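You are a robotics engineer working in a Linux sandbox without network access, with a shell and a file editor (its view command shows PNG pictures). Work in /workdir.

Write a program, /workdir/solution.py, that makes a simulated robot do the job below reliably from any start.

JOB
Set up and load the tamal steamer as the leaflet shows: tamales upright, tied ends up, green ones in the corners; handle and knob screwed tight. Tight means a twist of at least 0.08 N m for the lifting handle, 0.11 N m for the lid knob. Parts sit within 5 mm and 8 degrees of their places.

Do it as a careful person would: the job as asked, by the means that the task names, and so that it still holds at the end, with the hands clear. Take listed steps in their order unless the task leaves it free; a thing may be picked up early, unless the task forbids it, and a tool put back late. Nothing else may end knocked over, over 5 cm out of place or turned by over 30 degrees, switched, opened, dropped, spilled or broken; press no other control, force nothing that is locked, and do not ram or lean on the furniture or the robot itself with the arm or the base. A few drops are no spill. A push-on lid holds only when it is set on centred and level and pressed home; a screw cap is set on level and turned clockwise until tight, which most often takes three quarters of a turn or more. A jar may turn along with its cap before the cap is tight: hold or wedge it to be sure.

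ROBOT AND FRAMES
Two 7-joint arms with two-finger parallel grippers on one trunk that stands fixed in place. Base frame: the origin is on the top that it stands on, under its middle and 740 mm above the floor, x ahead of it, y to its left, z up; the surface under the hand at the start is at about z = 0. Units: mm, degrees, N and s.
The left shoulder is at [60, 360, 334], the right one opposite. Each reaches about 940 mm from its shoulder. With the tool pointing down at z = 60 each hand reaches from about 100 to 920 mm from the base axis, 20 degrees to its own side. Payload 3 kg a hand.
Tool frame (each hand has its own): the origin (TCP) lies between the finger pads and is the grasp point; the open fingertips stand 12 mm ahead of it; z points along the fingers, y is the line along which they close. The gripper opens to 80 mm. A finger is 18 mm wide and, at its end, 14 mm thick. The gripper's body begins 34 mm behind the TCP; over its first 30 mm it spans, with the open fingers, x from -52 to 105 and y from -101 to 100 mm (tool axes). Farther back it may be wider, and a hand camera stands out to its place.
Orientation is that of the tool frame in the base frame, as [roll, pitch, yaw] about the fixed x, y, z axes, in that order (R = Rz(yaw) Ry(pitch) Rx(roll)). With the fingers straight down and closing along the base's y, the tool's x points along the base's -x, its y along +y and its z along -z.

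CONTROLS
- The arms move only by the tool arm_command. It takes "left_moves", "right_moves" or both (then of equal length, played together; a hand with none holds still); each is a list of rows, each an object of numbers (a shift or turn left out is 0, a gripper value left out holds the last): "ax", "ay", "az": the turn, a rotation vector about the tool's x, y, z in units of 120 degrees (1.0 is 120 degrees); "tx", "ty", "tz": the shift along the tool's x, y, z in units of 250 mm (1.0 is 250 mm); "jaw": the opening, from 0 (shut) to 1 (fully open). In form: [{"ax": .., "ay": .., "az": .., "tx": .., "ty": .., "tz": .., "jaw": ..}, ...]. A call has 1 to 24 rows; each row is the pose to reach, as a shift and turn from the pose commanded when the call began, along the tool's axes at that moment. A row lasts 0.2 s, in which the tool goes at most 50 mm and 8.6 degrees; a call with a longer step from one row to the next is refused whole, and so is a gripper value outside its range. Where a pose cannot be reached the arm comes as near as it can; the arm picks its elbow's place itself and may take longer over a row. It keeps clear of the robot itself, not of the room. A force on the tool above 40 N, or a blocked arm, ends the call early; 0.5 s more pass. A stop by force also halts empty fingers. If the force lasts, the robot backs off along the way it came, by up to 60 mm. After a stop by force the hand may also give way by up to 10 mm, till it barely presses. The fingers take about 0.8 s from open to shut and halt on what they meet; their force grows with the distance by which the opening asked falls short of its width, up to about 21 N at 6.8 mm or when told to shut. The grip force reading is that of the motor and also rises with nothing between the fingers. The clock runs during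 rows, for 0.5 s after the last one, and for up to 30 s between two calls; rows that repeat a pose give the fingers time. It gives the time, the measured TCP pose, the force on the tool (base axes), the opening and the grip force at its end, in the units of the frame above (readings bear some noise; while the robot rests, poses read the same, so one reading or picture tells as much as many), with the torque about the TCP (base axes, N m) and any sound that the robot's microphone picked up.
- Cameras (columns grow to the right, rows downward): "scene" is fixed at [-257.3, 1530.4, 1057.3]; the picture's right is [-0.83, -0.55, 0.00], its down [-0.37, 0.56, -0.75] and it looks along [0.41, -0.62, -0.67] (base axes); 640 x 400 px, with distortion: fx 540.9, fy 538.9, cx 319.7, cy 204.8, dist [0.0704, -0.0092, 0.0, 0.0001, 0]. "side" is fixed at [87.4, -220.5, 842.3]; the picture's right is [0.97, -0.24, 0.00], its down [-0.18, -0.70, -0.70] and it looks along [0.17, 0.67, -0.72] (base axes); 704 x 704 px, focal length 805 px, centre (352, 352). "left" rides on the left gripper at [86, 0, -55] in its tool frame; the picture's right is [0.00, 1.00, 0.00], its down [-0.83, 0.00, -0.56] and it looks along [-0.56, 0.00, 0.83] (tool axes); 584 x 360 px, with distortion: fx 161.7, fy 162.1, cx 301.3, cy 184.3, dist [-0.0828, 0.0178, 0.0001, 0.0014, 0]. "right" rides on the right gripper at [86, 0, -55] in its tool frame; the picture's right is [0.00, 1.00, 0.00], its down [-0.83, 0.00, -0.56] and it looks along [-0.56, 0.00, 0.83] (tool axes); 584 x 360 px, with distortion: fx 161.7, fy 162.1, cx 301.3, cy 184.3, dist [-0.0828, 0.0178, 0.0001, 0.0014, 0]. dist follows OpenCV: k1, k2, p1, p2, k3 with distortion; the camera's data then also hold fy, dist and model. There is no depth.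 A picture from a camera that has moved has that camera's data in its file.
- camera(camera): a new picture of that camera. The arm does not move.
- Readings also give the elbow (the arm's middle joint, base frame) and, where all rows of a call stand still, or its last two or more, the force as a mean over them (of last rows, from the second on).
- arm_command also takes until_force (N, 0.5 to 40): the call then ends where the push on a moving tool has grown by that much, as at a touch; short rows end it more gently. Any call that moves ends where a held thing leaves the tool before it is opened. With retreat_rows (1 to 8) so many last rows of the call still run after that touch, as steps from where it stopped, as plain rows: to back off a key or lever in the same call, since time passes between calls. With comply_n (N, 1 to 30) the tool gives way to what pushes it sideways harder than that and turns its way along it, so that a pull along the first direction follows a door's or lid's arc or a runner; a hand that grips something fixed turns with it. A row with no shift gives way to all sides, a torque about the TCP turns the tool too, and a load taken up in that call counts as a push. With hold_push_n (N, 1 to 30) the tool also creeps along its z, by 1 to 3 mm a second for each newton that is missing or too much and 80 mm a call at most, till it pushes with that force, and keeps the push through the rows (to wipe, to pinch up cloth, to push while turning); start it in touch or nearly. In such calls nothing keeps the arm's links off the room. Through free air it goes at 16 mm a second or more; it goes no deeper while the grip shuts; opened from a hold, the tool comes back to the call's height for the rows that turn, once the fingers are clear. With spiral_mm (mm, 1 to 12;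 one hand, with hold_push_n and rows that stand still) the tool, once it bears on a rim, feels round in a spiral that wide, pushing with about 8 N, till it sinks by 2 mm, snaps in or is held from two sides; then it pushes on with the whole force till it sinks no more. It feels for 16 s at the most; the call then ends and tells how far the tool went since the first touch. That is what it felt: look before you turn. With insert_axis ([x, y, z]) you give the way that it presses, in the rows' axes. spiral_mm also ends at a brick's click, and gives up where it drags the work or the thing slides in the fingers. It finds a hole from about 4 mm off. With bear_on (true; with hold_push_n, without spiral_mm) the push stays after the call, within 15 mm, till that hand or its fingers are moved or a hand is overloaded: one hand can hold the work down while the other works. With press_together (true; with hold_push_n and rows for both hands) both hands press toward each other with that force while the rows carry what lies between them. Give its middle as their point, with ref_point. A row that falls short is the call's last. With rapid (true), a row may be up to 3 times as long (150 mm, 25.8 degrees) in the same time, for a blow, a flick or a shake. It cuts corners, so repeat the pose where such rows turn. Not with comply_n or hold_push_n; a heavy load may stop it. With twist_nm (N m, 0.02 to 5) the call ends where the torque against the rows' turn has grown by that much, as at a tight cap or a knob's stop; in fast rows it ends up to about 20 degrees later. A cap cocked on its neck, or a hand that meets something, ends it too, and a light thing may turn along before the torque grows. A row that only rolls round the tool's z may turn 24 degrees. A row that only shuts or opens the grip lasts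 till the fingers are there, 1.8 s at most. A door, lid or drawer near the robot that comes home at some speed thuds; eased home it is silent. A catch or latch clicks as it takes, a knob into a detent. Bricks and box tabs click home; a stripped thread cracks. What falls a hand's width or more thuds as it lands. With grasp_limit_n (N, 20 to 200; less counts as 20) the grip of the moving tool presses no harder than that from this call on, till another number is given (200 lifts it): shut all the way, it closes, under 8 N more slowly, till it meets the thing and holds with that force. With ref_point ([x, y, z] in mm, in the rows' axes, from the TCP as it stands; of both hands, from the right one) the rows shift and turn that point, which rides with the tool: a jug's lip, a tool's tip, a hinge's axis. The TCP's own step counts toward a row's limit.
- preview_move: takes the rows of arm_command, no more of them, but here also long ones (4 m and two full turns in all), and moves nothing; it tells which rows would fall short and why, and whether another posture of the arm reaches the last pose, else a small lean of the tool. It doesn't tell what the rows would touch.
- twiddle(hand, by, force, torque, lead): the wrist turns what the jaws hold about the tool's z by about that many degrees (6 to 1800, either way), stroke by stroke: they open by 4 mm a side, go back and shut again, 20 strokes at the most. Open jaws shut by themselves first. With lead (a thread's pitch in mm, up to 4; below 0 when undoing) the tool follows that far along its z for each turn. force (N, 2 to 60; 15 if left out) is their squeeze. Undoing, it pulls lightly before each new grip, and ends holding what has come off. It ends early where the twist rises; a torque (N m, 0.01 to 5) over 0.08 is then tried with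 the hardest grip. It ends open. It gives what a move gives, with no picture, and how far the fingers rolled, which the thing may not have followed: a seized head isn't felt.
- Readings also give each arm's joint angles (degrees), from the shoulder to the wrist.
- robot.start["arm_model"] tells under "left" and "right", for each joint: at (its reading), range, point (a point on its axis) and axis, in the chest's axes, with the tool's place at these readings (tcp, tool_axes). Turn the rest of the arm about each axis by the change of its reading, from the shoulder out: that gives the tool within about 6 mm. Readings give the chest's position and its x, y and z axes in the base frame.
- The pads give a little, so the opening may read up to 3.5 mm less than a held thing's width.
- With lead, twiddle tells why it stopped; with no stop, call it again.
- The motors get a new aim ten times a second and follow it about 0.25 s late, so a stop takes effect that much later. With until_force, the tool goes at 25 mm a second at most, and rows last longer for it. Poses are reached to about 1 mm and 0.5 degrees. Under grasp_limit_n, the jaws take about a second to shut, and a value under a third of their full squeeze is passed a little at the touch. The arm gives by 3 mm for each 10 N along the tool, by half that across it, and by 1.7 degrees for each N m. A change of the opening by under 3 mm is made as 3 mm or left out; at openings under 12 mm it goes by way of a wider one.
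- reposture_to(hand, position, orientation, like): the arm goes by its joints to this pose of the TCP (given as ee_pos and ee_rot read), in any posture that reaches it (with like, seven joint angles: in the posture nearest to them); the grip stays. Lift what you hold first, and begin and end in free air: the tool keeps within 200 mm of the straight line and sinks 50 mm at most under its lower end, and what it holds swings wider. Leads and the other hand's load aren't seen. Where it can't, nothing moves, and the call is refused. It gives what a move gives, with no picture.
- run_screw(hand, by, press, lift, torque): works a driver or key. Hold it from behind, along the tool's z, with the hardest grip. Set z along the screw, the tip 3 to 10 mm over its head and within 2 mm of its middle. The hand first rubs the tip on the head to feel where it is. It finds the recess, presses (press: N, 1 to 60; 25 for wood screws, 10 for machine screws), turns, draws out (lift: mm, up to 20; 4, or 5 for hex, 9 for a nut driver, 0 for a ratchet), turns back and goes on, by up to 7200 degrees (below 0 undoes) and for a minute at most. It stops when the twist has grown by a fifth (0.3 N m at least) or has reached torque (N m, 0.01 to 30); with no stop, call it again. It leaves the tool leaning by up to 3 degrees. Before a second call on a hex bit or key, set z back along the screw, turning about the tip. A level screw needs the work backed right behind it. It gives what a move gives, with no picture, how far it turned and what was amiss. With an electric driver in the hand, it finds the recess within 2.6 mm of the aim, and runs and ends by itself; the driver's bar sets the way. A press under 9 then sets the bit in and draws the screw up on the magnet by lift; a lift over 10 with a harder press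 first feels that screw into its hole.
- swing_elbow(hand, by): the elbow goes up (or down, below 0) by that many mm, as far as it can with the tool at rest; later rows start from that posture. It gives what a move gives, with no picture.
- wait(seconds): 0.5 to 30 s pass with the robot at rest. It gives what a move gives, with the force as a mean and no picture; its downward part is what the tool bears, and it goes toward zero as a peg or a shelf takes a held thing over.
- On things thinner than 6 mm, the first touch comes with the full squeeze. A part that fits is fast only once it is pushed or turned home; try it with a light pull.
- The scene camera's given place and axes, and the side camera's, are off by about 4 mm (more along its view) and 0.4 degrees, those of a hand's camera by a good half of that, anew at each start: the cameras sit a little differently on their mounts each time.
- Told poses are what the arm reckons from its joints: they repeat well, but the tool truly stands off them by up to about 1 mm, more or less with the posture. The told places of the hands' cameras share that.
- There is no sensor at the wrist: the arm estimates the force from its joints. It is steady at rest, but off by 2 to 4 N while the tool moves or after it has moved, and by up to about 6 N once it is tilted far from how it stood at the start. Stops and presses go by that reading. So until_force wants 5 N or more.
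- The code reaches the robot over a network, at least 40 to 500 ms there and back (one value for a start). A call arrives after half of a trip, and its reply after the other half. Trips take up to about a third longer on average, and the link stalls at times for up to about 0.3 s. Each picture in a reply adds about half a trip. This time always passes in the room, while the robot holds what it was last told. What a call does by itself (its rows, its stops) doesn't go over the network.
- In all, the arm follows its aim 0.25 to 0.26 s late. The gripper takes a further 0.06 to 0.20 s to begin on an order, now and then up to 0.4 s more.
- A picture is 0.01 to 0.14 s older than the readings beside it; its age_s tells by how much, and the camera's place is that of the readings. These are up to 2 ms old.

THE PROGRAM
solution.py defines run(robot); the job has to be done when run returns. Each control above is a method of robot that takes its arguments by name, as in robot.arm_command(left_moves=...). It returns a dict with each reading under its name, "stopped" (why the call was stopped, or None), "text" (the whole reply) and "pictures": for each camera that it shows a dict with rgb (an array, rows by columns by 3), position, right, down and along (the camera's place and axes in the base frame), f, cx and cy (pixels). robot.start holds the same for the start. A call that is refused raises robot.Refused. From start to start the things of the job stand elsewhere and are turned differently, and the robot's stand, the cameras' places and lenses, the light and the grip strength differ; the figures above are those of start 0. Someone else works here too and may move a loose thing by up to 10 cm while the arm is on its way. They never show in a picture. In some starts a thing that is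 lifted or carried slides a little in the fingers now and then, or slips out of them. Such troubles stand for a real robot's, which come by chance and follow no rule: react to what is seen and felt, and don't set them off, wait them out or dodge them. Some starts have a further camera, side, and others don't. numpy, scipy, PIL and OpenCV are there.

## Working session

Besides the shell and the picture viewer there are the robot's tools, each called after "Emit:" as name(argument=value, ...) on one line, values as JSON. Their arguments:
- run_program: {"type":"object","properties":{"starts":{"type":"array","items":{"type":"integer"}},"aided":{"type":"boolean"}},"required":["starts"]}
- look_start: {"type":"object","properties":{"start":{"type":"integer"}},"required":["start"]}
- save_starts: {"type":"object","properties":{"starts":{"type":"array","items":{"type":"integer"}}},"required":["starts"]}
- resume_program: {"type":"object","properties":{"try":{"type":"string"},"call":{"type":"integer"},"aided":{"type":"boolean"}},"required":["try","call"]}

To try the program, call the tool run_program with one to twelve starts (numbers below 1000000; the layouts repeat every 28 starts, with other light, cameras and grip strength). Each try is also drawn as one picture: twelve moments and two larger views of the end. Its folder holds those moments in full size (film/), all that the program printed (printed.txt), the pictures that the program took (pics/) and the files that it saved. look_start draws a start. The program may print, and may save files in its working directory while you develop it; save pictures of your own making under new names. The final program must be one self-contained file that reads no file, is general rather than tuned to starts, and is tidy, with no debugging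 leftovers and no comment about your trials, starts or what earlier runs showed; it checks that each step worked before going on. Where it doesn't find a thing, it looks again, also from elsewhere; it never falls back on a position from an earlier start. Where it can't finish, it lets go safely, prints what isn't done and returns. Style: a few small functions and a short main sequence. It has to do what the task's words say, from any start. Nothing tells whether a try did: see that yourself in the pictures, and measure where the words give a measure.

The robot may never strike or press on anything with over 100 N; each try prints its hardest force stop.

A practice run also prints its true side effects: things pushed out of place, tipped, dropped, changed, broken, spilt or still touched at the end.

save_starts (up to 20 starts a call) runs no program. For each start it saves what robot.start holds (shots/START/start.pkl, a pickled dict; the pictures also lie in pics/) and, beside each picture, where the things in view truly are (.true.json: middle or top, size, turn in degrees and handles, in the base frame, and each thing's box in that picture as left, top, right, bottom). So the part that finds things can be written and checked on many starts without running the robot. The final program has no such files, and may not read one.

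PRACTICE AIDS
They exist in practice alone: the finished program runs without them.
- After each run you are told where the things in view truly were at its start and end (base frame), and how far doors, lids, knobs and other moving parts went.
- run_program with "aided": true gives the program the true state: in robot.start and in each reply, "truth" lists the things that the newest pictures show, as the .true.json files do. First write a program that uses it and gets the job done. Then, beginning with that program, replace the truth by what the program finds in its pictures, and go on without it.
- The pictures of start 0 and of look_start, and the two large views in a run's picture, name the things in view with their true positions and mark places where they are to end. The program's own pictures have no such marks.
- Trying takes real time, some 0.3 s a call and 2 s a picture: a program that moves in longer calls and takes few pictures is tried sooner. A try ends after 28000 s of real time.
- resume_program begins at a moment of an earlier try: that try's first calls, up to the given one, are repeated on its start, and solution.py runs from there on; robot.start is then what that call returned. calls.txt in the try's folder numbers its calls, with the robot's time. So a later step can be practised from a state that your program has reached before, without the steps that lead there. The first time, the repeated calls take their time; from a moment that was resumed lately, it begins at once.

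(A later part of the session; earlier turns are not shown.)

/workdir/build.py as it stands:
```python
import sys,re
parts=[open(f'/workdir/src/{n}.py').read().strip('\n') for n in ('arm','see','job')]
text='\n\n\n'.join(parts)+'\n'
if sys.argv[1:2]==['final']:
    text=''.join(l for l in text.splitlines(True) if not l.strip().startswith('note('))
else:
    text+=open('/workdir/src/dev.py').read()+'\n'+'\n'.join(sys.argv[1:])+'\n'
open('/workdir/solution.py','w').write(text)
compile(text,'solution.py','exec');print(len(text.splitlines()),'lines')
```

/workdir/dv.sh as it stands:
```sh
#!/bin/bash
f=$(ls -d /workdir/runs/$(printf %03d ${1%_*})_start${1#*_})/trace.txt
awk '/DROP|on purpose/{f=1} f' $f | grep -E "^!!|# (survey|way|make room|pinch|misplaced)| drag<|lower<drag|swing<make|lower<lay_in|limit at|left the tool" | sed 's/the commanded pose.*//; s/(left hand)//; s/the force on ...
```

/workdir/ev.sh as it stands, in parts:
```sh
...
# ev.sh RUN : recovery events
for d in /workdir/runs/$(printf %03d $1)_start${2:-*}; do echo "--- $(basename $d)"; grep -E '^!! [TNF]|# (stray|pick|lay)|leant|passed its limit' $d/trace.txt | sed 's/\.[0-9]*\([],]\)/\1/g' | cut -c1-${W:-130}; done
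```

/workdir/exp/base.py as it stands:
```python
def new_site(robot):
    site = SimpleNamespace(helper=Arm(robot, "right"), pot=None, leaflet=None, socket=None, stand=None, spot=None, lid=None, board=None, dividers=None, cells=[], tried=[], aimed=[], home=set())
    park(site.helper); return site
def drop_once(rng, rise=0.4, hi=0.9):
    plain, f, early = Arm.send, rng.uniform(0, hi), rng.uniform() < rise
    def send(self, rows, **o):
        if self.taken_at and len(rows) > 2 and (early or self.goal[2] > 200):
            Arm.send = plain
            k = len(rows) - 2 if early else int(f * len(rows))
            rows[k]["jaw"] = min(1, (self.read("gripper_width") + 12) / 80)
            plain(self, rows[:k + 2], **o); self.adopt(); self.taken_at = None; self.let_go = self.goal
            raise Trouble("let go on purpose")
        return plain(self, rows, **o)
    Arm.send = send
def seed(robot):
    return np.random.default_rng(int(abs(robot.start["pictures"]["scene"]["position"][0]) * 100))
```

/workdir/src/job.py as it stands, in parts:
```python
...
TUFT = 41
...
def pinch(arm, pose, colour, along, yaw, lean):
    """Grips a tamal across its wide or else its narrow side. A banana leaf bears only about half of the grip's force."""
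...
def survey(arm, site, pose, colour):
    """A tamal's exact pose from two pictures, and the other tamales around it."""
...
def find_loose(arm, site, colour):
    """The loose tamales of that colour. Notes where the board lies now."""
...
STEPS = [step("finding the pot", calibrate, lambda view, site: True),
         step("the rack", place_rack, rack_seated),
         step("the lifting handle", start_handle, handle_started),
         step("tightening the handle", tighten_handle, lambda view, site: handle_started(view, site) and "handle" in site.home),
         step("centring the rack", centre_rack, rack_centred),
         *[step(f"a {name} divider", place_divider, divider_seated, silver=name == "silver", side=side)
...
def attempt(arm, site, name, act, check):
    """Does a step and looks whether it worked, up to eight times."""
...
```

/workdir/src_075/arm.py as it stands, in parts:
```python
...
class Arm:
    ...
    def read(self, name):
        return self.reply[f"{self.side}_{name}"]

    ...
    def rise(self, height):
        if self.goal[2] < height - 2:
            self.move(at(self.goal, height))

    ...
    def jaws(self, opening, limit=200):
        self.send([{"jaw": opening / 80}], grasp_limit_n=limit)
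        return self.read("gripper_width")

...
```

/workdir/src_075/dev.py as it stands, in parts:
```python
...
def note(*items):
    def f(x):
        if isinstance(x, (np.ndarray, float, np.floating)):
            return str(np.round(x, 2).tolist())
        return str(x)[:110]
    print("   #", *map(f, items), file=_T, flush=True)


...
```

```bash
cd /workdir; ./dv.sh 81_3 1 200
```

```text
!! Trouble with a green tamal: let go on purpose.
# misplaced None
# survey [404, 230, 30, -2, -0, 0]
# way (41, (-2), 30) 6
# pinch 20 19.6 12.9
# survey [524, 70, 47, -90, -90, 0]
# way (41, (-89), 30) 0
# pinch 20 19.8 13.9
# survey [406, 302, 29, 0, 1, 0]
# way (41, (0), 30) 6
# pinch 20 19.2 13.9
# survey [526, 76, 48, -90, -90, 0]
# way (41, (-90), 30) 0
# pinch 20 19.2 11.4
# survey [408, 368, 29, -4, 0, 0]
# way (41, (-4), 30) 4
# pinch 20 19.4 11.8
# survey [528, 75, 48, -90, -90, 0]
# way (41, (-90), 30) 0
# pinch 20 19.2 11.3
!! Trouble with a green tamal: let go on purpose.
# misplaced None
# survey [350, 380, 41, -102, -6, 0]
# way (41, (-102), 40) 4
# pinch 20 18.3 0.1
# pinch 16 14.4 13.9
607 l take_upright_tamal<load_tamal n5 342,340,67.9 y-102 l40 F -0,0,-0.1 @ 2 : the held thing left the tool; 
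!! Trouble with a green tamal: it slipped out of the fingers.
# misplaced None
# survey [421, 462, 20, -165, -7, 0]
# way None 2
# make room [60, 20, 0, 0] 183.89
650 l lower<drag n15 432,466,51.8 y-31 l30 F 0,-0,1.0 @ 10 : touch; 
651 l lower<drag n7 432,465,51.5 y-31 l30 F 1,0,2.4 @ 2 : touch; 
656 l drag<make_room n24 491,486,50.5 y-31 l30 F -4,-0,3.7
657 l drag<make_room n1 492,486,56.6 y-31 l30 F -0,-0,-0.2
659 l drag<make_room n3 492,485,150.6 y-31 l30 F -0,0,-0.4
# survey [480, 480, 19, -166, 0, 0]
# way None 2
# make room [20, 40, 0, 0] 169.48
673 l lower<drag n15 477,469,47.6 y-17 l30 F -0,0,2.0 @ 9 : touch; 
674 l lower<drag n8 477,468,47.0 y-17 l30 F -0,0,1.8 @ 2 : touch; 
679 l drag<make_room n24 497,508,46.2 y-17 l30 F -2,-1,6.0
680 l drag<make_room n1 496,509,52.1 y-17 l30 F -0,1,-0.9
681 l drag<make_room n3 496,509,150.4 y-17 l30 F -0,1,-1.1
# survey [499, 520, 20, -167, 1, 0]
# way None 2
# make room [-6, 11, -0, 38] 144.88
# make room [6, -11, 0, 38] 156.16
# make room [0, -40, 0, 0] 190.44
696 l lower<drag n15 504,532,51.9 y-18 l30 F -0,0,1.8 @ 8 : touch; 
697 l lower<drag n9 505,531,51.5 y-18 l30 F -0,-1,1.3 @ 2 : touch; 
702 l drag<make_room n24 505,492,42.3 y-18 l30 F -0,0,1.6
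703 l drag<make_room n1 504,491,49.0 y-18 l30 F -0,0,-0.5
704 l drag<make_room n3 504,492,151.3 y-17 l30 F -1,1,0.7
# survey [493, 504, 16, -168, 1, 0]
# way None 2
# make room [-6, 11, -0, 38] 165.47
# make room [6, -11, 0, 38] 189.7
# make room [-1, -12, -0, -38] 189.85
# make room [-20, -40, 0, 0] 222.42
720 l lower<drag n15 499,515,46.5 y-18 l30 F -0,-0,0.9 @ 8 : touch; 
721 l lower<drag n9 500,515,46.1 y-18 l30 F 0,0,0.2 @ 2 : touch; 
727 l drag<make_room n24 480,477,45.0 y-18 l30 F 1,3,6.3
728 l drag<make_room n1 479,475,50.9 y-18 l30 F 0,0,-2.0
729 l drag<make_room n3 478,476,150.7 y-18 l30 F 0,0,-0.5
# survey [474, 465, 16, -168, -0, 0]
# way None 1
# make room [-6, 11, -0, 38] 214.81
# make room [1, 12, 0, -38] 227.73
745 l swing<make_room n13 419,436,34.1 y-31 l45 F 0,-0,0.2
746 l swing<make_room n1 419,430,34.1 y-31 l45 F 0,0,0.7
747 l swing<make_room n3 418,430,139.2 y-31 l45 F -0,0,-1.1
# survey [476, 474, 16, 154, -1, 0]
# way None 1
# make room [20, -20, 0, 0] 12.07
761 l lower<drag n15 495,466,42.9 y-11 l15 F -0,-0,0.2 @ 12 : touch; 
762 l lower<drag n5 494,465,41.5 y-11 l15 F 0,0,-0.4 @ 4 : touch; 
767 l drag<make_room n24 514,446,39.1 y-10 l15 F -0,2,6.3
768 l drag<make_room n1 514,445,45.1 y-11 l15 F 0,0,-0.8
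769 l drag<make_room n3 513,445,150.0 y-11 l15 F 0,-1,-1.3
# survey [494, 457, 14, 153, -1, 0]
# way None 1
# make room [-20, -20, 0, 0] -12.93
783 l lower<drag n15 507,462,43.1 y-12 l15 F -2,1,0.0 @ 9 : touch; 
784 l lower<drag n8 507,462,43.0 y-12 l15 F -0,-0,0.3 @ 2 : touch; 
789 l drag<make_room n24 487,443,42.2 y-12 l15 F 0,2,4.3
790 l drag<make_room n1 486,443,47.0 y-12 l15 F 0,0,-0.9
791 l drag<make_room n3 486,442,150.5 y-12 l15 F -1,-0,0.3
# survey [474, 437, 15, 153, -2, 0]
# way (-30, (-11), 15) 1
# pinch 33.3 31.8 14.7
806 l take_upright_tamal<load_tamal n7 500,424,53.7 y-12 l15 F -1,-0,-1.3 @ 3 : the held thing left the tool; 
!! Trouble with a green tamal: it slipped out of the fingers.
# misplaced None
# survey [473, 428, 15, 168, -1, 0]
# way None 1
# make room [6, 11, 0, -38] 25.81
847 l swing<make_room n13 422,414,33.1 y-36 l30 F -0,-0,0.3
848 l swing<make_room n1 419,407,33.0 y-36 l30 F 0,0,-0.4
849 l swing<make_room n3 419,407,138.1 y-36 l30 F -0,0,-1.2
# survey [479, 436, 16, 132, -5, 0]
# way None 1
# make room [11, 5, 0, -38] 8.26
866 l swing<make_room n13 453,427,33.7 y-24 l38 F -1,-1,-0.1
867 l swing<make_room n1 448,423,33.7 y-24 l38 F 0,1,0.0
868 l swing<make_room n3 448,423,138.1 y-25 l38 F 0,1,-0.7
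# survey [490, 442, 16, 105, -2, 0]
# way None 1
# make room [20, 100, 0, 0] 182.92
883 l lower<drag n15 494,433,39.9 y-15 l15 F 1,0,0.9 @ 14 : touch; 
884 l lower<drag n4 493,433,39.3 y-15 l15 F 0,-0,2.0 @ 3 : the force on the tool passed its limit at 40 N (the
890 l drag<make_room n24 513,533,39.1 y-15 l15 F -0,-1,5.6
891 l drag<make_room n1 512,533,44.9 y-15 l15 F -0,0,-0.3
892 l drag<make_room n3 512,533,151.1 y-15 l15 F 0,-0,-0.9
# survey [509, 541, 16, 106, -2, 0]
# way None 2
# make room [0, 100, 0, 0] 22.07
908 l lower<drag n15 513,532,39.7 y1 l15 F -0,1,2.3 @ 14 : touch; 
909 l lower<drag n4 512,532,39.9 y1 l15 F 0,0,1.8 @ 2 : touch; 
914 l drag<make_room n24 513,632,39.1 y1 l15 F 1,-1,7.2
915 l drag<make_room n1 512,632,43.7 y1 l15 F 1,0,-0.7
916 l drag<make_room n3 512,633,150.6 y1 l15 F 0,0,-1.0
# survey [508, 639, 16, 106, -2, 0]
# way (41, (106), 35) 1
933 l jaws<pinch n1 496,677,20.2 y106 l35 F -0,0,0.9 @ 1 : the held thing left the tool; 
!! Trouble with a green tamal: it slipped out of the fingers.
# misplaced None
# survey [506, 636, 20, 108, -11, 0]
# way None 1
# make room [-20, 20, 0, 0] 2.07
972 l lower<drag n15 507,636,41.4 y-132 l0 F -0,0,0.7 @ 14 : touch; 
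973 l lower<drag n3 507,637,41.1 y-132 l0 F -0,0,-0.3 @ 2 : touch; 
978 l drag<make_room n24 488,656,39.4 y-132 l0 F 0,-1,5.4
980 l drag<make_room n1 486,656,44.6 y-132 l0 F -0,0,-0.3
981 l drag<make_room n3 485,657,150.5 y-132 l0 F -0,-0,-0.4
# survey [490, 654, 19, 109, -10, 0]
# way (41, (109), 30) 1
# pinch 20 19.2 0.3
# pinch 16 14.4 3.0
!! Trouble with a green tamal: the grip missed.
# misplaced None
!! Trouble with a green tamal: it was lost from sight.
# misplaced None
# survey [356, 404, 53, -90, -90, 0]
# way (41, (0), 30) 2
# pinch 20 18.1 0.1
# pinch 16 14.3 0.2
!! Trouble with a green tamal: the grip missed.
# misplaced None
# survey [350, 386, 37, -101, -9, 0]
# way (41, (-101), 45) 3
# pinch 20 18.1 0.0
# pinch 16 14.2 0.1
!! Trouble with a green tamal: the grip missed.
!! FAILED 11
```

```bash
cd /workdir; f=runs/081_start3/trace.txt; awk '$1>=560 && $1<=612 || $1>=795 && $1<=810 || $1>=920 && $1<=936 {p=1; print; next} /^[0-9]/{p=0} p' $f | sed 's/ T [-0-9.]*//; s/ q [-0-9,]*//' | cut -c1-130
```

```text
563 l send<load_tamal n13 384.3,373.4,150.9 y3 l30 F 0.4,-0.8,-0.7 w 19.2 11.3
564 l send<travel n2 384.9,374.0,228.9 y3 l30 F 0.3,0.2,-1.2 w 19.2 10.6
565 l send<travel n3 330.3,473.3,228.0 y2 l30 F 1.0,-0.4,-0.7 w 29.1 0.0 heard: thud
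!! Trouble with a green tamal: let go on purpose.
   # 
566 l jaws<release n1 330.5,473.1,227.9 y2 l30 F 1.1,-0.4,-0.8 w 39.2 0.1
567 l recover n1 330.5,473.0,235.2 y2 l30 F -0.3,-1.0,-2.3 w 39.2 0.0
570 l travel<look_down n12 355.8,608.9,210.5 y90 l34 F -2.2,-1.2,0.7 w 80.0 0.0
571 l travel<look_down n1 355.2,609.6,177.1 y90 l34 F 0.5,-0.1,0.5 w 80.0 0.0
   look 65
   # pot [355.18, 553.51, 0.0, 2.57]
   # tuft 0.0
572 l straighten_elbow<look_down n3 355.1,609.4,270.6 y90 l34 F 0.0,-0.7,-1.3 w 80.0 0.0
575 l travel<look_down n3 410.2,593.8,210.1 y90 l34 F 0.1,-0.7,-0.2 w 80.0 0.1
576 l travel<look_down n1 410.0,593.9,186.6 y90 l34 F -2.0,-0.6,-0.1 w 80.0 0.0
   look 66
577 l travel<look_down n1 410.0,593.9,210.5 y90 l34 F -2.2,-0.6,-1.0 w 80.0 0.1
579 l travel<look_down n3 327.6,641.3,210.4 y90 l34 F 0.3,-2.1,-0.6 w 80.0 0.1
580 l travel<look_down n1 328.2,640.8,186.7 y90 l34 F -0.2,0.2,-0.1 w 80.0 0.1
   look 67
581 l travel<look_down n1 328.4,641.7,210.0 y90 l34 F 0.0,-0.5,-0.8 w 80.0 0.2
582 l travel<look_down n3 327.6,547.2,210.8 y90 l34 F 0.4,-0.4,-0.1 w 80.0 0.1
583 l travel<look_down n1 327.0,546.9,185.9 y90 l34 F -0.7,-1.7,-0.5 w 80.0 0.0
   look 68
   # misplaced None
585 l travel<look_down n1 328.2,546.5,210.0 y90 l34 F 0.0,-0.5,-0.1 w 80.0 0.0
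588 l travel<look_down n12 516.2,249.4,263.6 y0 l34 F -1.4,-0.3,0.0 w 80.0 0.0
   look 69
591 l travel<close_in n6 386.9,381.1,139.8 y0 l30 F -0.5,-0.9,0.2 w 80.0 0.0
   look 70
   # close [351.9, 383.64, 24.0, -102.42, 0.0, 0.0]
593 l travel<close_in n1 391.6,383.8,139.7 y0 l30 F -1.3,-0.7,0.1 w 80.0 0.1
   look 71
   # close [351.76, 383.69, 24.0, -102.07, 0.0, 0.0]
594 l survey<take_upright_tamal n2 392.0,313.7,139.7 y0 l30 F 0.4,1.1,-0.6 w 80.0 0.1
   look 72
   # survey [350.52, 380.22, 41.68, -102.03, -6.08, 0.0]
   # way (41, np.float64(-102.03274746332401), 40) 4
599 l travel<pinch n14 342.1,340.9,140.0 y-102 l40 F -0.5,0.9,0.7 w 38.3 0.1
600 l travel<pinch n2 342.1,340.2,72.7 y-102 l40 F -0.8,0.7,1.9 w 38.3 0.0
602 l lower<reach_round n5 342.4,340.1,47.8 y-102 l40 F -0.4,1.0,1.3 w 38.3 0.1
604 l jaws<pinch n1 342.4,340.1,47.8 y-102 l40 F -0.5,1.0,1.3 w 18.3 0.1
   # pinch 20 18.3 0.1
604 l jaws<pinch n1 342.4,340.1,47.7 y-102 l40 F -0.5,1.1,1.3 w 28.3 0.0
606 l jaws<pinch n1 342.4,340.1,47.7 y-102 l40 F -0.5,0.9,1.3 w 14.4 13.9
   # pinch 16 14.4 13.9
607 l take_upright_tamal<load_tamal n5 342.7,340.6,67.9 y-102 l40 F -0.6,0.9,-0.1 w 13.9 0.0 stopped in row 2 (left hand): the hel
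!! Trouble with a green tamal: it slipped out of the fingers.
   # 
608 l jaws<release n1 342.6,340.7,67.7 y-102 l40 F -0.9,0.7,-0.1 w 23.9 0.1
609 l recover n5 341.6,340.8,235.1 y-102 l40 F -1.9,2.3,0.4 w 23.9 0.0
796 l survey<take_upright_tamal n2 499.7,369.0,140.1 y0 l30 F -0.5,0.8,-0.5 w 79.9 0.0
   look 101
   # survey [474.13, 437.91, 15.38, 153.27, -2.26, 0.0]
   # way (-30, np.float64(-11.727282128270026), 15) 1
800 l travel<pinch n3 501.5,423.7,139.4 y-12 l15 F -0.5,0.6,-0.3 w 49.0 0.1
801 l travel<pinch n3 501.4,424.3,41.9 y-12 l15 F -0.9,-0.2,-1.2 w 49.0 0.1
802 l lower<reach_round n5 501.5,423.7,23.9 y-12 l15 F 0.1,0.6,1.0 w 49.0 0.0 stopped in row 5 (left hand): the force on the tool 
804 l lower<reach_round n2 501.6,423.9,23.9 y-12 l15 F 1.1,0.8,0.2 w 49.0 0.0 stopped in row 2 (left hand): the force on the tool 
805 l jaws<pinch n1 500.7,424.6,24.0 y-12 l15 F -0.4,0.5,0.1 w 31.8 14.7
   # pinch 33.3 31.8 14.7
806 l take_upright_tamal<load_tamal n7 500.9,424.3,53.7 y-12 l15 F -1.3,-0.9,-1.3 w 21.4 0.0 stopped in row 3 (left hand): the hel
!! Trouble with a green tamal: it slipped out of the fingers.
   # 
807 l jaws<release n1 500.9,424.3,53.7 y-12 l15 F -0.2,-0.7,-0.9 w 31.2 0.0
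808 l recover n5 500.4,424.5,236.3 y-12 l14 F -0.3,-0.3,-1.1 w 31.2 0.0
920 l travel<close_in n3 527.2,637.0,140.1 y0 l30 F 1.4,-0.9,-1.3 w 79.9 0.2
   look 119
   # close [506.87, 639.96, 24.0, 106.02, 0.0, 0.0]
922 l survey<take_upright_tamal n2 527.2,566.4,140.1 y0 l30 F 1.3,1.3,-1.3 w 79.9 0.0
   look 120
   # survey [508.01, 639.17, 16.62, 106.41, -2.72, 0.0]
   # way (41, np.float64(106.40551574706606), 35) 1
928 l travel<pinch n15 497.1,678.5,140.5 y106 l35 F -0.4,-1.3,-1.0 w 38.3 0.1
930 l travel<pinch n3 497.0,678.6,45.7 y106 l35 F -0.8,1.3,-0.3 w 38.3 0.1
931 l lower<reach_round n6 496.2,677.7,20.3 y106 l35 F 0.1,0.0,0.8 w 38.3 0.2
933 l jaws<pinch n1 496.1,677.9,20.2 y106 l35 F -0.1,0.2,0.9 w 14.8 24.8 stopped in row 1 (left hand): the held thing left the too
!! Trouble with a green tamal: it slipped out of the fingers.
   # 
934 l jaws<release n1 496.1,677.9,20.2 y106 l35 F 0.1,0.0,0.8 w 24.4 0.0
936 l recover n6 496.0,678.1,235.7 y106 l35 F -0.3,0.8,-1.4 w 24.4 0.1
```

```bash
cd /workdir; cat > exp/e30.py <<'E'
def _run(robot):
    arm = Arm(robot, "left"); site = new_site(robot); rng = seed(robot)
    attempt(arm, site, *STEPS[0]); attempt(arm, site, *STEPS[1])
    row = sorted(find_loose(arm, site, corn), key=lambda p: p[1])
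    pose, others = survey(arm, site, row[0], corn)
    pinch(arm, pose, corn, TUFT, pose[3], 30); arm.taken_at = None
    W = arm.read("gripper_width") + arm.read("grip_force") / 6
    note("W", W, arm.strength)
    for d in np.arange(0.25, 4.3, 0.25):
        for limit in (20, 200, 20):
            out = []
            for rows, lim in (([{"jaw": 32 / 80}], 200), ([{"jaw": (W - d) / 80}], limit), ([{"tz": 0.0}] * 4, None)):
                t = arm.reply["clock"]
                r = arm.reply = robot.arm_command(left_moves=rows, **({"grasp_limit_n": lim} if lim else {}))
                out.append(f"{r['left_gripper_width']}/{r['left_grip_force']}({r['clock'] - t:.1f}){'S' if r['stopped'] else ''}")
            note("trial", f"{d:.2f} {W - d:.1f} {limit}", *out[1:])
    arm.jaws(40); arm.rise(200)
E
python3 build.py "$(cat exp/base.py exp/e30.py)"
```

```text
1710 lines
```

Emit:
run_program(starts=[3,139])

```text
start 3: the program ran to its end; ended at 299 s after 216 calls; force stops 0; side effects: none; picture: runs/082_start3/film.png
truly, at the start (base frame, mm): tamal steamer pot middle [356.0, 555.0, 49.0], turned -88.0 degrees; steaming rack middle [220.0, 939.0, 25.0], turned -105.0 degrees; silver divider middle [340.0, 734.0, 33.0], turned 0.0 degrees; red divider middle [340.0, 802.0, 33.0], turned 0.0 degrees; silver divider middle [340.0, 700.0, 33.0], turned 0.0 degrees; red divider middle [340.0, 768.0, 33.0], turned 0.0 degrees; banana-leaf tamal middle [409.0, 369.0, 28.0], turned -95.0 degrees; banana-leaf tamal middle [407.0, 304.0, 28.0], turned -90.0 degrees; banana-leaf tamal middle [405.0, 231.0, 28.0], turned -93.0 degrees; banana-leaf tamal middle [403.0, 165.0, 28.0], turned -88.0 degrees; corn-husk tamal middle [274.0, 378.0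, 28.0], turned -89.0 degrees; corn-husk tamal middle [272.0, 304.0, 28.0], turned -94.0 degrees; corn-husk tamal middle [270.0, 237.0, 28.0], turned -91.0 degrees; corn-husk tamal middle [268.0, 163.0, 28.0], turned -96.0 degrees; domed steamer lid middle [449.0, 933.0, 34.0], turned -95.0 degrees; lifting handle middle [195.0, 780.0, 39.0], turned -90.0 degrees
truly, at the end (base frame, mm): tamal steamer pot middle [356.0, 555.0, 49.0], turned -88.0 degrees; steaming rack middle [355.0, 553.0, 29.0], turned -105.0 degrees; silver divider middle [340.0, 734.0, 33.0], turned 0.0 degrees; red divider middle [340.0, 802.0, 33.0], turned 0.0 degrees; silver divider middle [340.0, 700.0, 33.0], turned 0.0 degrees; red divider middle [340.0, 768.0, 33.0], turned 0.0 degrees; banana-leaf tamal middle [409.0, 369.0, 28.0], turned -95.0 degrees; banana-leaf tamal middle [407.0, 304.0, 28.0], turned -90.0 degrees; banana-leaf tamal middle [405.0, 231.0, 28.0], turned -93.0 degrees; banana-leaf tamal middle [403.0, 165.0, 28.0], turned -88.0 degrees; corn-husk tamal middle [274.0, 378.0, 28.0], turned -89.0 degrees; corn-husk tamal middle [272.0, 304.0, 28.0], turned -94.0 degrees; corn-husk tamal middle [270.0, 237.0, 28.0], turned -91.0 degrees; corn-husk tamal middle [267.0, 163.0, 28.0], turned -97.0 degrees; domed steamer lid middle [449.0, 933.0, 34.0], turned -95.0 degrees; lifting handle middle [195.0, 780.0, 39.0], turned -90.0 degrees

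start 139: the program ran to its end; ended at 369 s after 215 calls; force stops 0; side effects: none; picture: runs/082_start139/film.png
truly, at the start (base frame, mm): tamal steamer pot middle [335.0, 550.0, 49.0], turned -91.0 degrees; steaming rack middle [281.0, 959.0, 25.0], turned -113.0 degrees; silver divider middle [340.0, 734.0, 33.0], turned 0.0 degrees; red divider middle [340.0, 802.0, 33.0], turned 0.0 degrees; silver divider middle [340.0, 700.0, 33.0], turned 0.0 degrees; red divider middle [340.0, 768.0, 33.0], turned 0.0 degrees; banana-leaf tamal middle [353.0, 377.0, 28.0], turned -97.0 degrees; banana-leaf tamal middle [348.0, 312.0, 28.0], turned -92.0 degrees; banana-leaf tamal middle [343.0, 239.0, 28.0], turned -95.0 degrees; banana-leaf tamal middle [338.0, 174.0, 28.0], turned -90.0 degrees; corn-husk tamal middle [219.0, 392.0, 28.0], turned -91.0 degrees; corn-husk tamal middle [213.0, 318.0, 28.0], turned -96.0 degrees; corn-husk tamal middle [208.0, 251.0, 28.0], turned -93.0 degrees; corn-husk tamal middle [202.0, 177.0, 28.0], turned -98.0 degrees; domed steamer lid middle [534.0, 882.0, 34.0], turned -89.0 degrees; lifting handle middle [195.0, 780.0, 39.0], turned -90.0 degrees
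truly, at the end (base frame, mm): tamal steamer pot middle [335.0, 550.0, 49.0], turned -91.0 degrees; steaming rack middle [333.0, 549.0, 29.0], turned -112.0 degrees; silver divider middle [340.0, 734.0, 33.0], turned 0.0 degrees; red divider middle [340.0, 802.0, 33.0], turned 0.0 degrees; silver divider middle [340.0, 700.0, 33.0], turned 0.0 degrees; red divider middle [340.0, 768.0, 33.0], turned 0.0 degrees; banana-leaf tamal middle [353.0, 377.0, 28.0], turned -97.0 degrees; banana-leaf tamal middle [348.0, 312.0, 28.0], turned -92.0 degrees; banana-leaf tamal middle [343.0, 239.0, 28.0], turned -95.0 degrees; banana-leaf tamal middle [338.0, 174.0, 28.0], turned -90.0 degrees; corn-husk tamal middle [219.0, 392.0, 28.0], turned -91.0 degrees; corn-husk tamal middle [213.0, 318.0, 28.0], turned -96.0 degrees; corn-husk tamal middle [208.0, 251.0, 28.0], turned -93.0 degrees; corn-husk tamal middle [202.0, 177.0, 28.0], turned -100.0 degrees; domed steamer lid middle [534.0, 882.0, 34.0], turned -89.0 degrees; lifting handle middle [195.0, 780.0, 39.0], turned -90.0 degrees
```

```bash
cd /workdir; for s in 3 139; do grep -E "# (W|trial)" runs/082_start$s/trace.txt | sed 's/   # trial //' | awk 'NR==1{print;next} {printf "%s%s", ((NR-2)%3==0? $1" "$2" | ":" | ") $4" "$5, ((NR-2)%3==2?"\n":"")}' | sed 's/([0-9.]*) \([0-9./]*\)([0-9.]*)/ \1/g'; done; grep -E "# trial" runs/082_start3/trace.txt | sed -n '20,30p'
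```

```text
   # W 24.6 38.5
0.25 24.3 | 24.5/0.0 24.5/0.0 | 24.5/0.0 24.5/0.2 | 23.5/0.1 23.5/0.1
0.50 24.1 | 23.5/0.0 23.5/0.1 | 24.5/0.0 24.5/0.0 | 23.8/0.1 23.8/0.0
0.75 23.8 | 24.0/0.1 24.0/0.0 | 24.0/0.0 24.0/0.1 | 23.5/0.0 23.5/0.1
1.00 23.6 | 23.5/0.1 23.5/0.0 | 23.5/0.1 23.5/0.0 | 23.6/0.1 23.6/0.1
1.25 23.3 | 23.8/0.0 23.8/0.1 | 23.8/0.1 23.8/0.0 | 22.9/0.1 22.9/0.1
1.50 23.1 | 22.9/0.0 22.9/0.1 | 22.9/0.0 22.9/0.0 | 22.9/0.0 22.9/0.0
1.75 22.8 | 22.9/0.1 22.9/0.1 | 22.9/0.2 22.9/0.0 | 22.9/0.2 22.9/0.0
2.00 22.6 | 22.9/0.0 22.9/0.0 | 22.9/0.1 22.9/0.1 | 23.0/0.0 23.0/0.2
2.25 22.3 | 22.0/0.0 22.0/0.1 | 22.0/0.0 22.0/0.1 | 22.2/0.0 22.2/0.0
2.50 22.1 | 22.2/0.0 22.2/0.0 | 22.2/0.1 22.2/0.1 | 22.2/0.0 22.2/0.0
2.75 21.8 | 22.2/0.0 22.2/0.0 | 22.2/0.0 22.2/0.0 | 22.2/0.1 22.2/0.1
3.00 21.6 | 21.9/2.5 21.9/2.8 | 22.0/0.2 22.0/0.5 | 22.0/0.0 22.0/0.0
3.25 21.3 | 21.9/3.5 21.9/3.4 | 21.9/4.2 21.9/4.2 | 21.9/3.8 21.9/4.7
3.50 21.1 | 22.4/0.0 22.4/0.0 | 21.4/13.8 21.2/36.4S | 21.9/15.3 21.9/7.9
3.75 20.8 | 21.9/7.7 21.9/7.6 | 21.9/7.1 21.9/7.9 | 22.0/0.1 22.0/0.0
4.00 20.6 | 22.1/0.1 22.1/0.1 | 21.9/6.7 21.9/7.2 | 21.9/7.1 21.9/6.8
4.25 20.3 | 21.9/11.0 21.9/11.5 | 21.8/7.4 21.8/7.2 | 21.8/7.6 21.8/7.7
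   # W 24.22 21.9
0.25 24.0 | 24.2/0.0 24.2/0.1 | 24.2/0.0 24.2/0.0 | 24.2/0.0 24.2/0.1
0.50 23.7 | 23.3/0.1 23.3/0.1 | 23.3/0.1 23.3/0.1 | 23.3/0.1 23.3/0.0
0.75 23.5 | 23.3/0.1 23.3/0.1 | 23.3/0.1 23.3/0.0 | 23.3/0.0 23.3/0.0
1.00 23.2 | 23.3/0.1 23.3/0.0 | 23.3/0.1 23.3/0.1 | 23.3/0.1 23.3/0.1
1.25 23.0 | 23.3/0.1 23.3/0.1 | 23.3/0.1 23.3/0.2 | 23.3/0.0 23.3/0.1
1.50 22.7 | 23.3/0.1 23.3/0.1 | 23.3/0.0 23.3/0.1 | 23.3/0.0 23.3/0.1
1.75 22.5 | 22.1/0.1 22.1/0.1 | 22.1/0.1 22.1/0.0 | 22.1/0.1 22.1/0.0
2.00 22.2 | 22.1/0.0 22.1/0.1 | 22.1/0.0 22.1/0.2 | 22.1/0.0 22.1/0.1
2.25 22.0 | 22.1/0.2 22.1/0.1 | 22.1/0.2 22.1/0.0 | 22.1/0.0 22.1/0.1
2.50 21.7 | 21.8/1.6 21.8/1.4 | 22.1/0.6 22.1/0.1 | 22.1/0.0 22.1/0.0
2.75 21.5 | 21.8/2.1 21.8/2.3 | 21.1/20.8(1.7)S 21.1/20.9(1.7) | 21.8/1.6 21.8/1.9
3.00 21.2 | 21.8/2.4 21.8/2.0 | 21.8/2.4 21.8/2.3 | 21.8/2.0 21.8/2.2
3.25 21.0 | 21.8/2.1 21.8/1.8 | 21.8/2.3 21.8/2.0 | 21.8/2.5 21.8/2.6
3.50 20.7 | 21.6/8.3 21.8/4.1 | 21.8/2.7 21.8/2.9 | 21.8/8.6 21.8/4.2
3.75 20.5 | 21.8/5.0 21.8/4.6 | 21.8/4.2 21.8/4.4 | 21.8/4.2 21.8/4.5
4.00 20.2 | 21.8/4.3 21.8/4.3 | 21.8/4.4 21.8/4.6 | 21.8/4.4 21.8/4.5
4.25 20.0 | 21.8/4.9 21.8/4.4 | 21.6/4.5 21.8/3.9 | 21.8/4.3 21.8/4.5
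   # trial 1.75 22.8 200 22.9/0.2(1.0) 22.9/0.0(1.5)
   # trial 1.75 22.8 20 22.9/0.2(1.2) 22.9/0.0(1.4)
   # trial 2.00 22.6 20 22.9/0.0(1.1) 22.9/0.0(1.4)
   # trial 2.00 22.6 200 22.9/0.1(1.0) 22.9/0.1(1.4)
   # trial 2.00 22.6 20 23.0/0.0(1.2) 23.0/0.2(1.4)
   # trial 2.25 22.3 20 22.0/0.0(1.0) 22.0/0.1(1.3)
   # trial 2.25 22.3 200 22.0/0.0(1.0) 22.0/0.1(1.4)
   # trial 2.25 22.3 20 22.2/0.0(1.1) 22.2/0.0(1.4)
   # trial 2.50 22.1 20 22.2/0.0(1.2) 22.2/0.0(1.4)
   # trial 2.50 22.1 200 22.2/0.1(1.0) 22.2/0.1(1.4)
   # trial 2.50 22.1 20 22.2/0.0(1.3) 22.2/0.0(1.4)
```

```bash
cd /workdir; ./dv.sh 81_27 1 300 | grep -vE "^# (pinch|way \(41, \(-(89|90)\), 30\) 0)" | awk '/survey \[52/{next} {print}' | cut -c1-100 | tail -62; grep -B6 -m1 "fell short" runs/081_start27/trace.txt | cut -c1-200
```

```text
1211 l drag<make_room n24 438,268,38.9 y53 l-0 F -1,1,8.3
1212 l drag<make_room n1 437,267,44.1 y53 l-0 F -1,-2,-1.3
1213 l drag<make_room n3 437,267,149.9 y53 l-0 F -1,-0,-1.0
# survey [458, 278, 17, 53, 2, 0]
# way (3, (-126), 30) 0
1242 l lower<lay_in_lane n14 338,169,33.0 y-180 l30 F -1,-2,-1.1
# survey [336, 167, 29, -0, 2, 0]
# way (41, (-0), 30) 3
# survey [196, 173, 30, -8, -1, 0]
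# way (41, (-8), 30) 2
!! Trouble with a corn tamal: let go on purpose.
# misplaced None
# survey [201, 247, 31, -3, -0, 0]
# way (41, (-3), 30) 2
# survey [210, 389, 28, -1, 0, 0]
# way None 2
# make room [80, -40, 0, 0] 19.43
1522 l lower<drag n15 217,388,59.8 y58 l30 F 1,1,0.3 @ 11 : touch; 
1524 l lower<drag n7 216,388,58.7 y58 l30 F 2,1,0.3 @ 3 : touch; 
1529 l drag<make_room n24 296,348,52.5 y58 l30 F -1,0,-2.2
1530 l drag<make_room n1 296,349,60.1 y58 l30 F 1,-0,-1.1
1532 l drag<make_room n3 296,348,150.7 y58 l30 F -0,-0,-0.3
# survey [267, 357, 29, -1, 1, 0]
# way None 1
# make room [-4, -12, 0, -38] 3.26
1555 l swing<make_room n13 340,337,41.7 y-91 l30 F -0,-2,-0.3
1556 l swing<make_room n1 342,343,41.7 y-90 l30 F -2,-0,0.0
1558 l swing<make_room n3 342,343,151.9 y-91 l30 F -2,-1,0.0
# survey [258, 347, 29, -43, 1, 0]
# way (41, (-28), 30) 1
1585 l lower<lay_in_lane n14 376,170,33.8 y15 l30 F -0,-1,-1.1
# survey [331, 161, 31, 8, 3, 0]
# way (41, (8), 30) 1
# survey [206, 314, 31, -5, 1, 0]
# way (41, (-5), 30) 0
!! Trouble with a corn tamal: let go on purpose.
# misplaced None
# survey [443, 383, 16, 90, 1, 0]
# way None 1
# make room [20, -100, 0, 0] 27.57
1769 l lower<drag n15 444,375,40.7 y-30 l-0 F 0,-3,0.3 @ 13 : touch; 
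1771 l lower<drag n4 443,376,40.8 y-29 l-0 F -0,-2,-0.6 @ 3 : touch; 
1776 l drag<make_room n24 463,277,40.5 y-29 l-0 F 0,1,7.2
1777 l drag<make_room n1 463,276,46.7 y-29 l-0 F -1,-0,1.6
1779 l drag<make_room n3 462,276,150.2 y-30 l-0 F -0,-0,-0.9
# survey [462, 284, 16, 90, 2, 0]
# way (-32, (-89), 45) 1
!! Trouble with a corn tamal: the arm fell short of a pose.
!! Trouble after a corn tamal: the arm fell short of a pose.
!! Trouble with a corn tamal: the arm fell short of a pose.
!! Trouble after a corn tamal: the arm fell short of a pose.
!! Trouble with a corn tamal: the arm fell short of a pose.
!! Trouble after a corn tamal: the arm fell short of a pose.
!! Trouble with a corn tamal: the arm fell short of a pose.
!! Trouble after a corn tamal: the arm fell short of a pose.
!! Trouble with a corn tamal: the arm fell short of a pose.
!! Trouble after a corn tamal: the arm fell short of a pose.
!! Trouble with a corn tamal: the arm fell short of a pose.
!! Trouble after a corn tamal: the arm fell short of a pose.
!! Trouble with a corn tamal: the arm fell short of a pose.
!! Trouble after a corn tamal: the arm fell short of a pose.
!! FAILED 15
1795 l lower<reach_round n6 462.9,252.7,20.7 y-90 l45 F -3.6,-0.6,2.0 T 0.05 w 49.0 0.1 q 19,30,8,132,-54,58,-17
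1798 l jaws<pinch n1 461.6,252.3,20.1 y-90 l45 F -2.5,-0.1,1.6 T 0.06 w 36.0 17.0 q 19,30,8,132,-54,58,-17
   # pinch 32 36.0 17.0
1800 l take_upright_tamal<load_tamal n7 461.8,252.6,118.1 y-90 l45 F -2.1,-2.0,-0.5 T 0.11 w 36.0 17.1 q 18,15,11,137,-46,64,-26
1801 l lay_in_lane<take_upright_tamal n1 462.0,252.7,150.2 y-90 l45 F -2.3,-0.8,-0.5 T 0.09 w 36.0 17.0 q 18,10,11,138,-44,67,-30
1804 l travel<lay_in_lane n12 313.3,174.1,150.1 y-174 l45 F -2.6,-3.1,1.3 T 0.43 w 36.0 17.4 q 17,-22,28,174,-101,24,-33
!! Trouble with a corn tamal: the arm fell short of a pose.
```

```bash
cd /workdir; grep -A12 -m1 "fell short" runs/081_start27/trace.txt | cut -c1-220; ./dv.sh 81_27 1 300 | grep -vE "^# (way \(41, \(-(89|90)\), 30\) 0)" | awk '/survey \[52/{next} {print}' | cut -c1-100 | head -56
```

```text
!! Trouble with a corn tamal: the arm fell short of a pose.
   # 
1805 l travel<recover n3 313.2,174.2,149.9 y-174 l45 F -2.7,-2.9,1.3 T 0.44 w 36.0 17.5 q 17,-22,28,174,-101,24,-33
1811 l lower<recover n24 313.0,175.5,33.9 y-174 l45 F -3.1,-4.9,0.6 T 0.58 w 36.0 17.3 q 17,15,28,165,-125,50,-7 stopped in row 24 (left hand): the force on the tool changed by as much as was asked; the commanded pose no
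1812 l lower<recover n3 313.1,175.1,33.8 y-174 l45 F -2.4,-5.2,0.6 T 0.56 w 36.0 17.2 q 17,15,28,165,-125,50,-7 stopped in row 2 (left hand): the force on the tool changed by as much as was asked; the commanded pose now 
1813 l jaws<release n1 313.1,175.1,33.8 y-174 l45 F -2.7,-5.3,0.6 T 0.58 w 46.0 0.0 q 17,15,28,165,-125,50,-7
1818 l recover n6 313.5,174.8,235.2 y-174 l45 F -0.8,-3.6,0.4 T 0.31 w 46.0 0.0 q 159,60,-119,161,-131,-25,6
1819 l straighten_elbow<look_down n1 313.4,175.1,269.5 y-174 l45 F -1.6,-4.2,0.7 T 0.42 w 46.0 0.0 q 159,62,-124,158,-136,-30,7
1822 l travel<look_down n24 314.6,201.9,265.0 y-157 l44 F -3.5,-3.6,1.2 T 0.24 w 80.0 0.0 q 156,54,-113,151,-163,-33,52
!! Trouble after a corn tamal: the arm fell short of a pose.
1823 l straighten_elbow<look_down n1 315.4,202.5,268.4 y-157 l44 F -3.4,-2.7,0.4 T 0.14 w 80.0 0.1 q 156,54,-114,151,-164,-33,52
1824 l travel<look_down n24 315.4,202.6,268.4 y-157 l44 F -3.4,-2.5,0.3 T 0.13 w 80.0 0.1 q 156,54,-113,151,-164,-33,52
!! Trouble with a corn tamal: the arm fell short of a pose.
!! Trouble with a green tamal: let go on purpose.
# misplaced [331, 491, 73, -90, -90, 0]
# way (41, (89), 30)
# pinch 20 17.5 0.2
# pinch 16 16.5 13.6
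525 l lay_in_lane<fish_out n3 331,490,227.6 y90 l30 F 1,-2,-1.8 @ 3 : the held thing left the tool; 
!! Trouble with a green tamal: it slipped out of the fingers.
# misplaced [335, 490, 73, -90, -90, 0]
# way (41, (89), 30)
# pinch 20 18.2 0.1
# pinch 16 16.5 13.5
560 l lower<lay_in_lane n24 376,169,106.2 y0 l30 F 0,0,-0.2 @ 11 : touch; 
561 l lower<lay_in_lane n15 376,169,103.7 y0 l30 F 0,-0,0.5 @ 2 : touch; 
# survey [312, 189, 29, 0, 1, 0]
# way (-20, (0), 15) 4
# pinch 33.3 33.5 11.8
592 l lower<lay_in_lane n14 315,169,40.3 y0 l15 F 0,1,-2.0 @ 14 : touch; 
594 l lower<lay_in_lane n2 315,169,37.6 y0 l15 F 0,0,-1.6 @ 2 : touch; 
# survey [338, 167, 29, 1, 2, 0]
# way (41, (1), 25) 6
# pinch 20 20.2 10.3
# way (41, (-89), 30) 1
# pinch 20 20.5 10.4
# survey [453, 166, 26, -0, 7, 0]
# way (41, (-0), 0) 1
# pinch 20 17.8 0.0
# pinch 16 16.0 8.3
699 l lower<lay_in_lane n14 376,169,37.7 y0 l0 F -1,-1,1.3 @ 14 : touch; 
700 l lower<lay_in_lane n1 376,169,37.5 y0 l0 F -1,-1,0.2 @ 1 : touch; 
# survey [331, 163, 37, 4, -1, 0]
# way (41, (4), 30) 4
# pinch 20 18.0 0.1
# pinch 16 16.0 8.1
# pinch 20 18.0 0.0
# pinch 16 16.2 13.0
# survey [347, 309, 30, -2, 2, 0]
# way (41, (-2), 30) 5
# pinch 20 20.0 10.3
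800 l send<take_upright_tamal n6 387,308,86.7 y-2 l30 F 0,0,-2.4 @ 4 : the held thing left the tool;
!! Trouble with a green tamal: it slipped out of the fingers.
# misplaced None
# survey [352, 310, 30, -3, 2, 0]
# way (41, (-3), 30) 5
# pinch 20 20.2 10.3
# pinch 20 20.5 10.9
!! Trouble with a green tamal: let go on purpose.
# misplaced None
# survey [352, 375, 30, -7, 1, 0]
# way (41, (-7), 35) 4
# pinch 20 20.5 11.2
# pinch 20 20.5 13.0
# survey [330, 438, 48, -90, -90, 0]
# way None 3
# make room [-12, -4, -0, 38] 34.51
# make room [12, -4, -0, -38] 34.51
# make room [-12, 4, 0, -38] 69.88
```

```bash
cd /workdir; ./dv.sh 81_27 1 300 | grep -vE "^# (way \(41, \(-(89|90)\), 30\) 0)" | awk '/survey \[52/{next} {print}' | cut -c1-100 | sed -n 56,85p | grep -vE "drag<make_room n[13] |n[0-9] .*@ [23] :"; echo; ./dv.sh 81_10 1 400 | grep -vE "^# (pinch|way \(41, \(-(89|90)\), 30\) 0)|drag<make_room n[13] |swing<make_room n[13] |lower<drag" | awk '/survey \[52/{next} {print}' | cut -c1-90 | head -75
```

```text
# make room [-12, 4, 0, -38] 69.88
# survey [320, 440, 55, -90, -90, 0]
# way (41, (90), 30) 3
# pinch 20 18.0 3.3
# pinch 16 16.5 11.0
!! Trouble with a green tamal: let go on purpose.
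# misplaced None
# survey [449, 469, 18, 64, 2, 0]
# way None 0
# make room [20, -100, 0, 0] 120.5
1121 l lower<drag n15 427,446,45.6 y-26 l30 F 0,-1,0.2 @ 10 : touch; 
1128 l drag<make_room n24 446,345,20.1 y-26 l30 F -1,-0,1.1
1130 l drag<make_room n4 447,346,150.4 y-26 l30 F -0,-0,-2.4
# survey [458, 456, 17, 76, 2, 0]
# way None 0
# make room [20, -100, 0, 0] 120.5
1149 l lower<drag n15 457,449,44.6 y-14 l15 F -1,-1,3.5 @ 13 : touch; 
1155 l drag<make_room n24 477,351,43.6 y-14 l15 F -1,2,5.3
# survey [477, 357, 16, 76, 1, 0]
# way None 0
# make room [-10, 7, -0, -38] 9.51
1179 l swing<make_room n10 416,362,34.8 y-125 l38 F 0,-3,1.5
1180 l swing<make_room n1 419,359,33.0 y-125 l38 F -2,-1,1.0
1182 l swing<make_room n3 420,359,138.6 y-125 l38 F -2,-1,0.7
# survey [457, 376, 17, 53, 3, 0]

!! Trouble with a green tamal: let go on purpose.
# misplaced None
# survey [386, 241, 30, 15, 1, 0]
# way (41, (15), 30) 6
# survey [365, 311, 29, 18, 1, 0]
# way (41, (18), 30) 5
# survey [347, 374, 29, 13, 1, 0]
# way None 3
# make room [20, -20, 0, 0] 2.07
# survey [360, 361, 29, 14, 1, 0]
# way (41, (14), 30) 4
!! Trouble with a green tamal: let go on purpose.
# misplaced None
# survey [313, 303, 28, -84, -0, 0]
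# way (-8, (-84), 30) 4
891 l lower<lay_in_lane n14 397,174,32.9 y21 l30 F 0,0,0.7
# survey [404, 176, 28, 21, 0, 0]
# way (41, (21), 30) 3
# survey [281, 424, 16, -170, 0, 0]
# way None 3
# make room [100, 20, 0, 0] 104.95
985 l send<drag n24 343,436,45.7 y-96 l30 F 1,0,4.2 @ 11 : the force on the tool passed it
# survey [313, 432, 15, -170, 0, 0]
# way None 3
# make room [100, 20, 0, 0] 82.49
1005 l send<lower n15 345,438,43.9 y-80 l30 F 0,-1,0.3 @ 12 : the force on the tool passed
1006 l send<lower n6 345,437,43.8 y-80 l30 F -0,0,0.0 @ 2 : the force on the tool passed i
1007 l send<drag n24 345,437,43.8 y-80 l30 F -0,-0,0.9 @ 2 : the force on the tool passed 
# survey [311, 432, 15, -170, 0, 0]
# way None 3
# make room [100, 40, 0, 0] 65.18
1026 l send<lower n15 320,432,42.1 y-66 l30 F 0,0,1.9 @ 13 : the force on the tool passed 
1027 l send<drag n24 319,431,42.7 y-66 l30 F 0,-0,0.1 @ 1 : the force on the tool passed i
# survey [309, 431, 15, -170, -0, 0]
# way None 3
# make room [40, 20, 0, 0] 107.29
# survey [344, 446, 15, -166, 0, 0]
# way None 2
# make room [100, 20, 0, 0] 20.5
1075 l send<lower n15 351,448,42.5 y-77 l30 F 0,0,3.0 @ 12 : the force on the tool passed 
1076 l send<lower n5 351,448,41.9 y-77 l30 F -2,-1,4.5 @ 3 : the force on the tool passed 
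# survey [446, 469, 15, -165, 0, 0]
# way (-12, (-0), 30) 0
# survey [401, 172, 28, 6, 0, 0]
# way (41, (6), 30) 3
!! Trouble with a green tamal: let go on purpose.
# misplaced None
# survey [400, 478, 46, -90, -90, 0]
# way (41, (-44), 30) 1
# survey [278, 133, 29, 12, -1, 0]
# way (41, (12), 30) 2
!! Trouble with a corn tamal: let go on purpose.
# misplaced None
# survey [257, 204, 29, 18, 3, 0]
# way (41, (18), 30) 2
# survey [237, 269, 29, 14, 1, 0]
# way (41, (14), 30) 1
# survey [216, 340, 29, 19, 1, 0]
# way None 0
# make room [20, -20, 0, 0] 2.07
# survey [226, 319, 29, 16, 2, 0]
# way (41, (16), 30) 0
1482 l send<stand_up n15 450,168,119.0 y-59 l30 F -0,-1,-0.8 @ 11 : the held thing left th
!! Trouble with a corn tamal: it slipped out of the fingers.
# misplaced None
# survey [399, 229, 27, -35, 2, 0]
# way (41, (-35), 30) 0
!! Trouble with a corn tamal: let go on purpose.
# misplaced None
!! Trouble with a corn tamal: it was lost from sight.
# misplaced None
# survey [342, 435, 59, -90, -90, 0]
# way (41, (90), 30) 1
# survey [282, 447, 55, -90, -90, 0]
# way None 3
```

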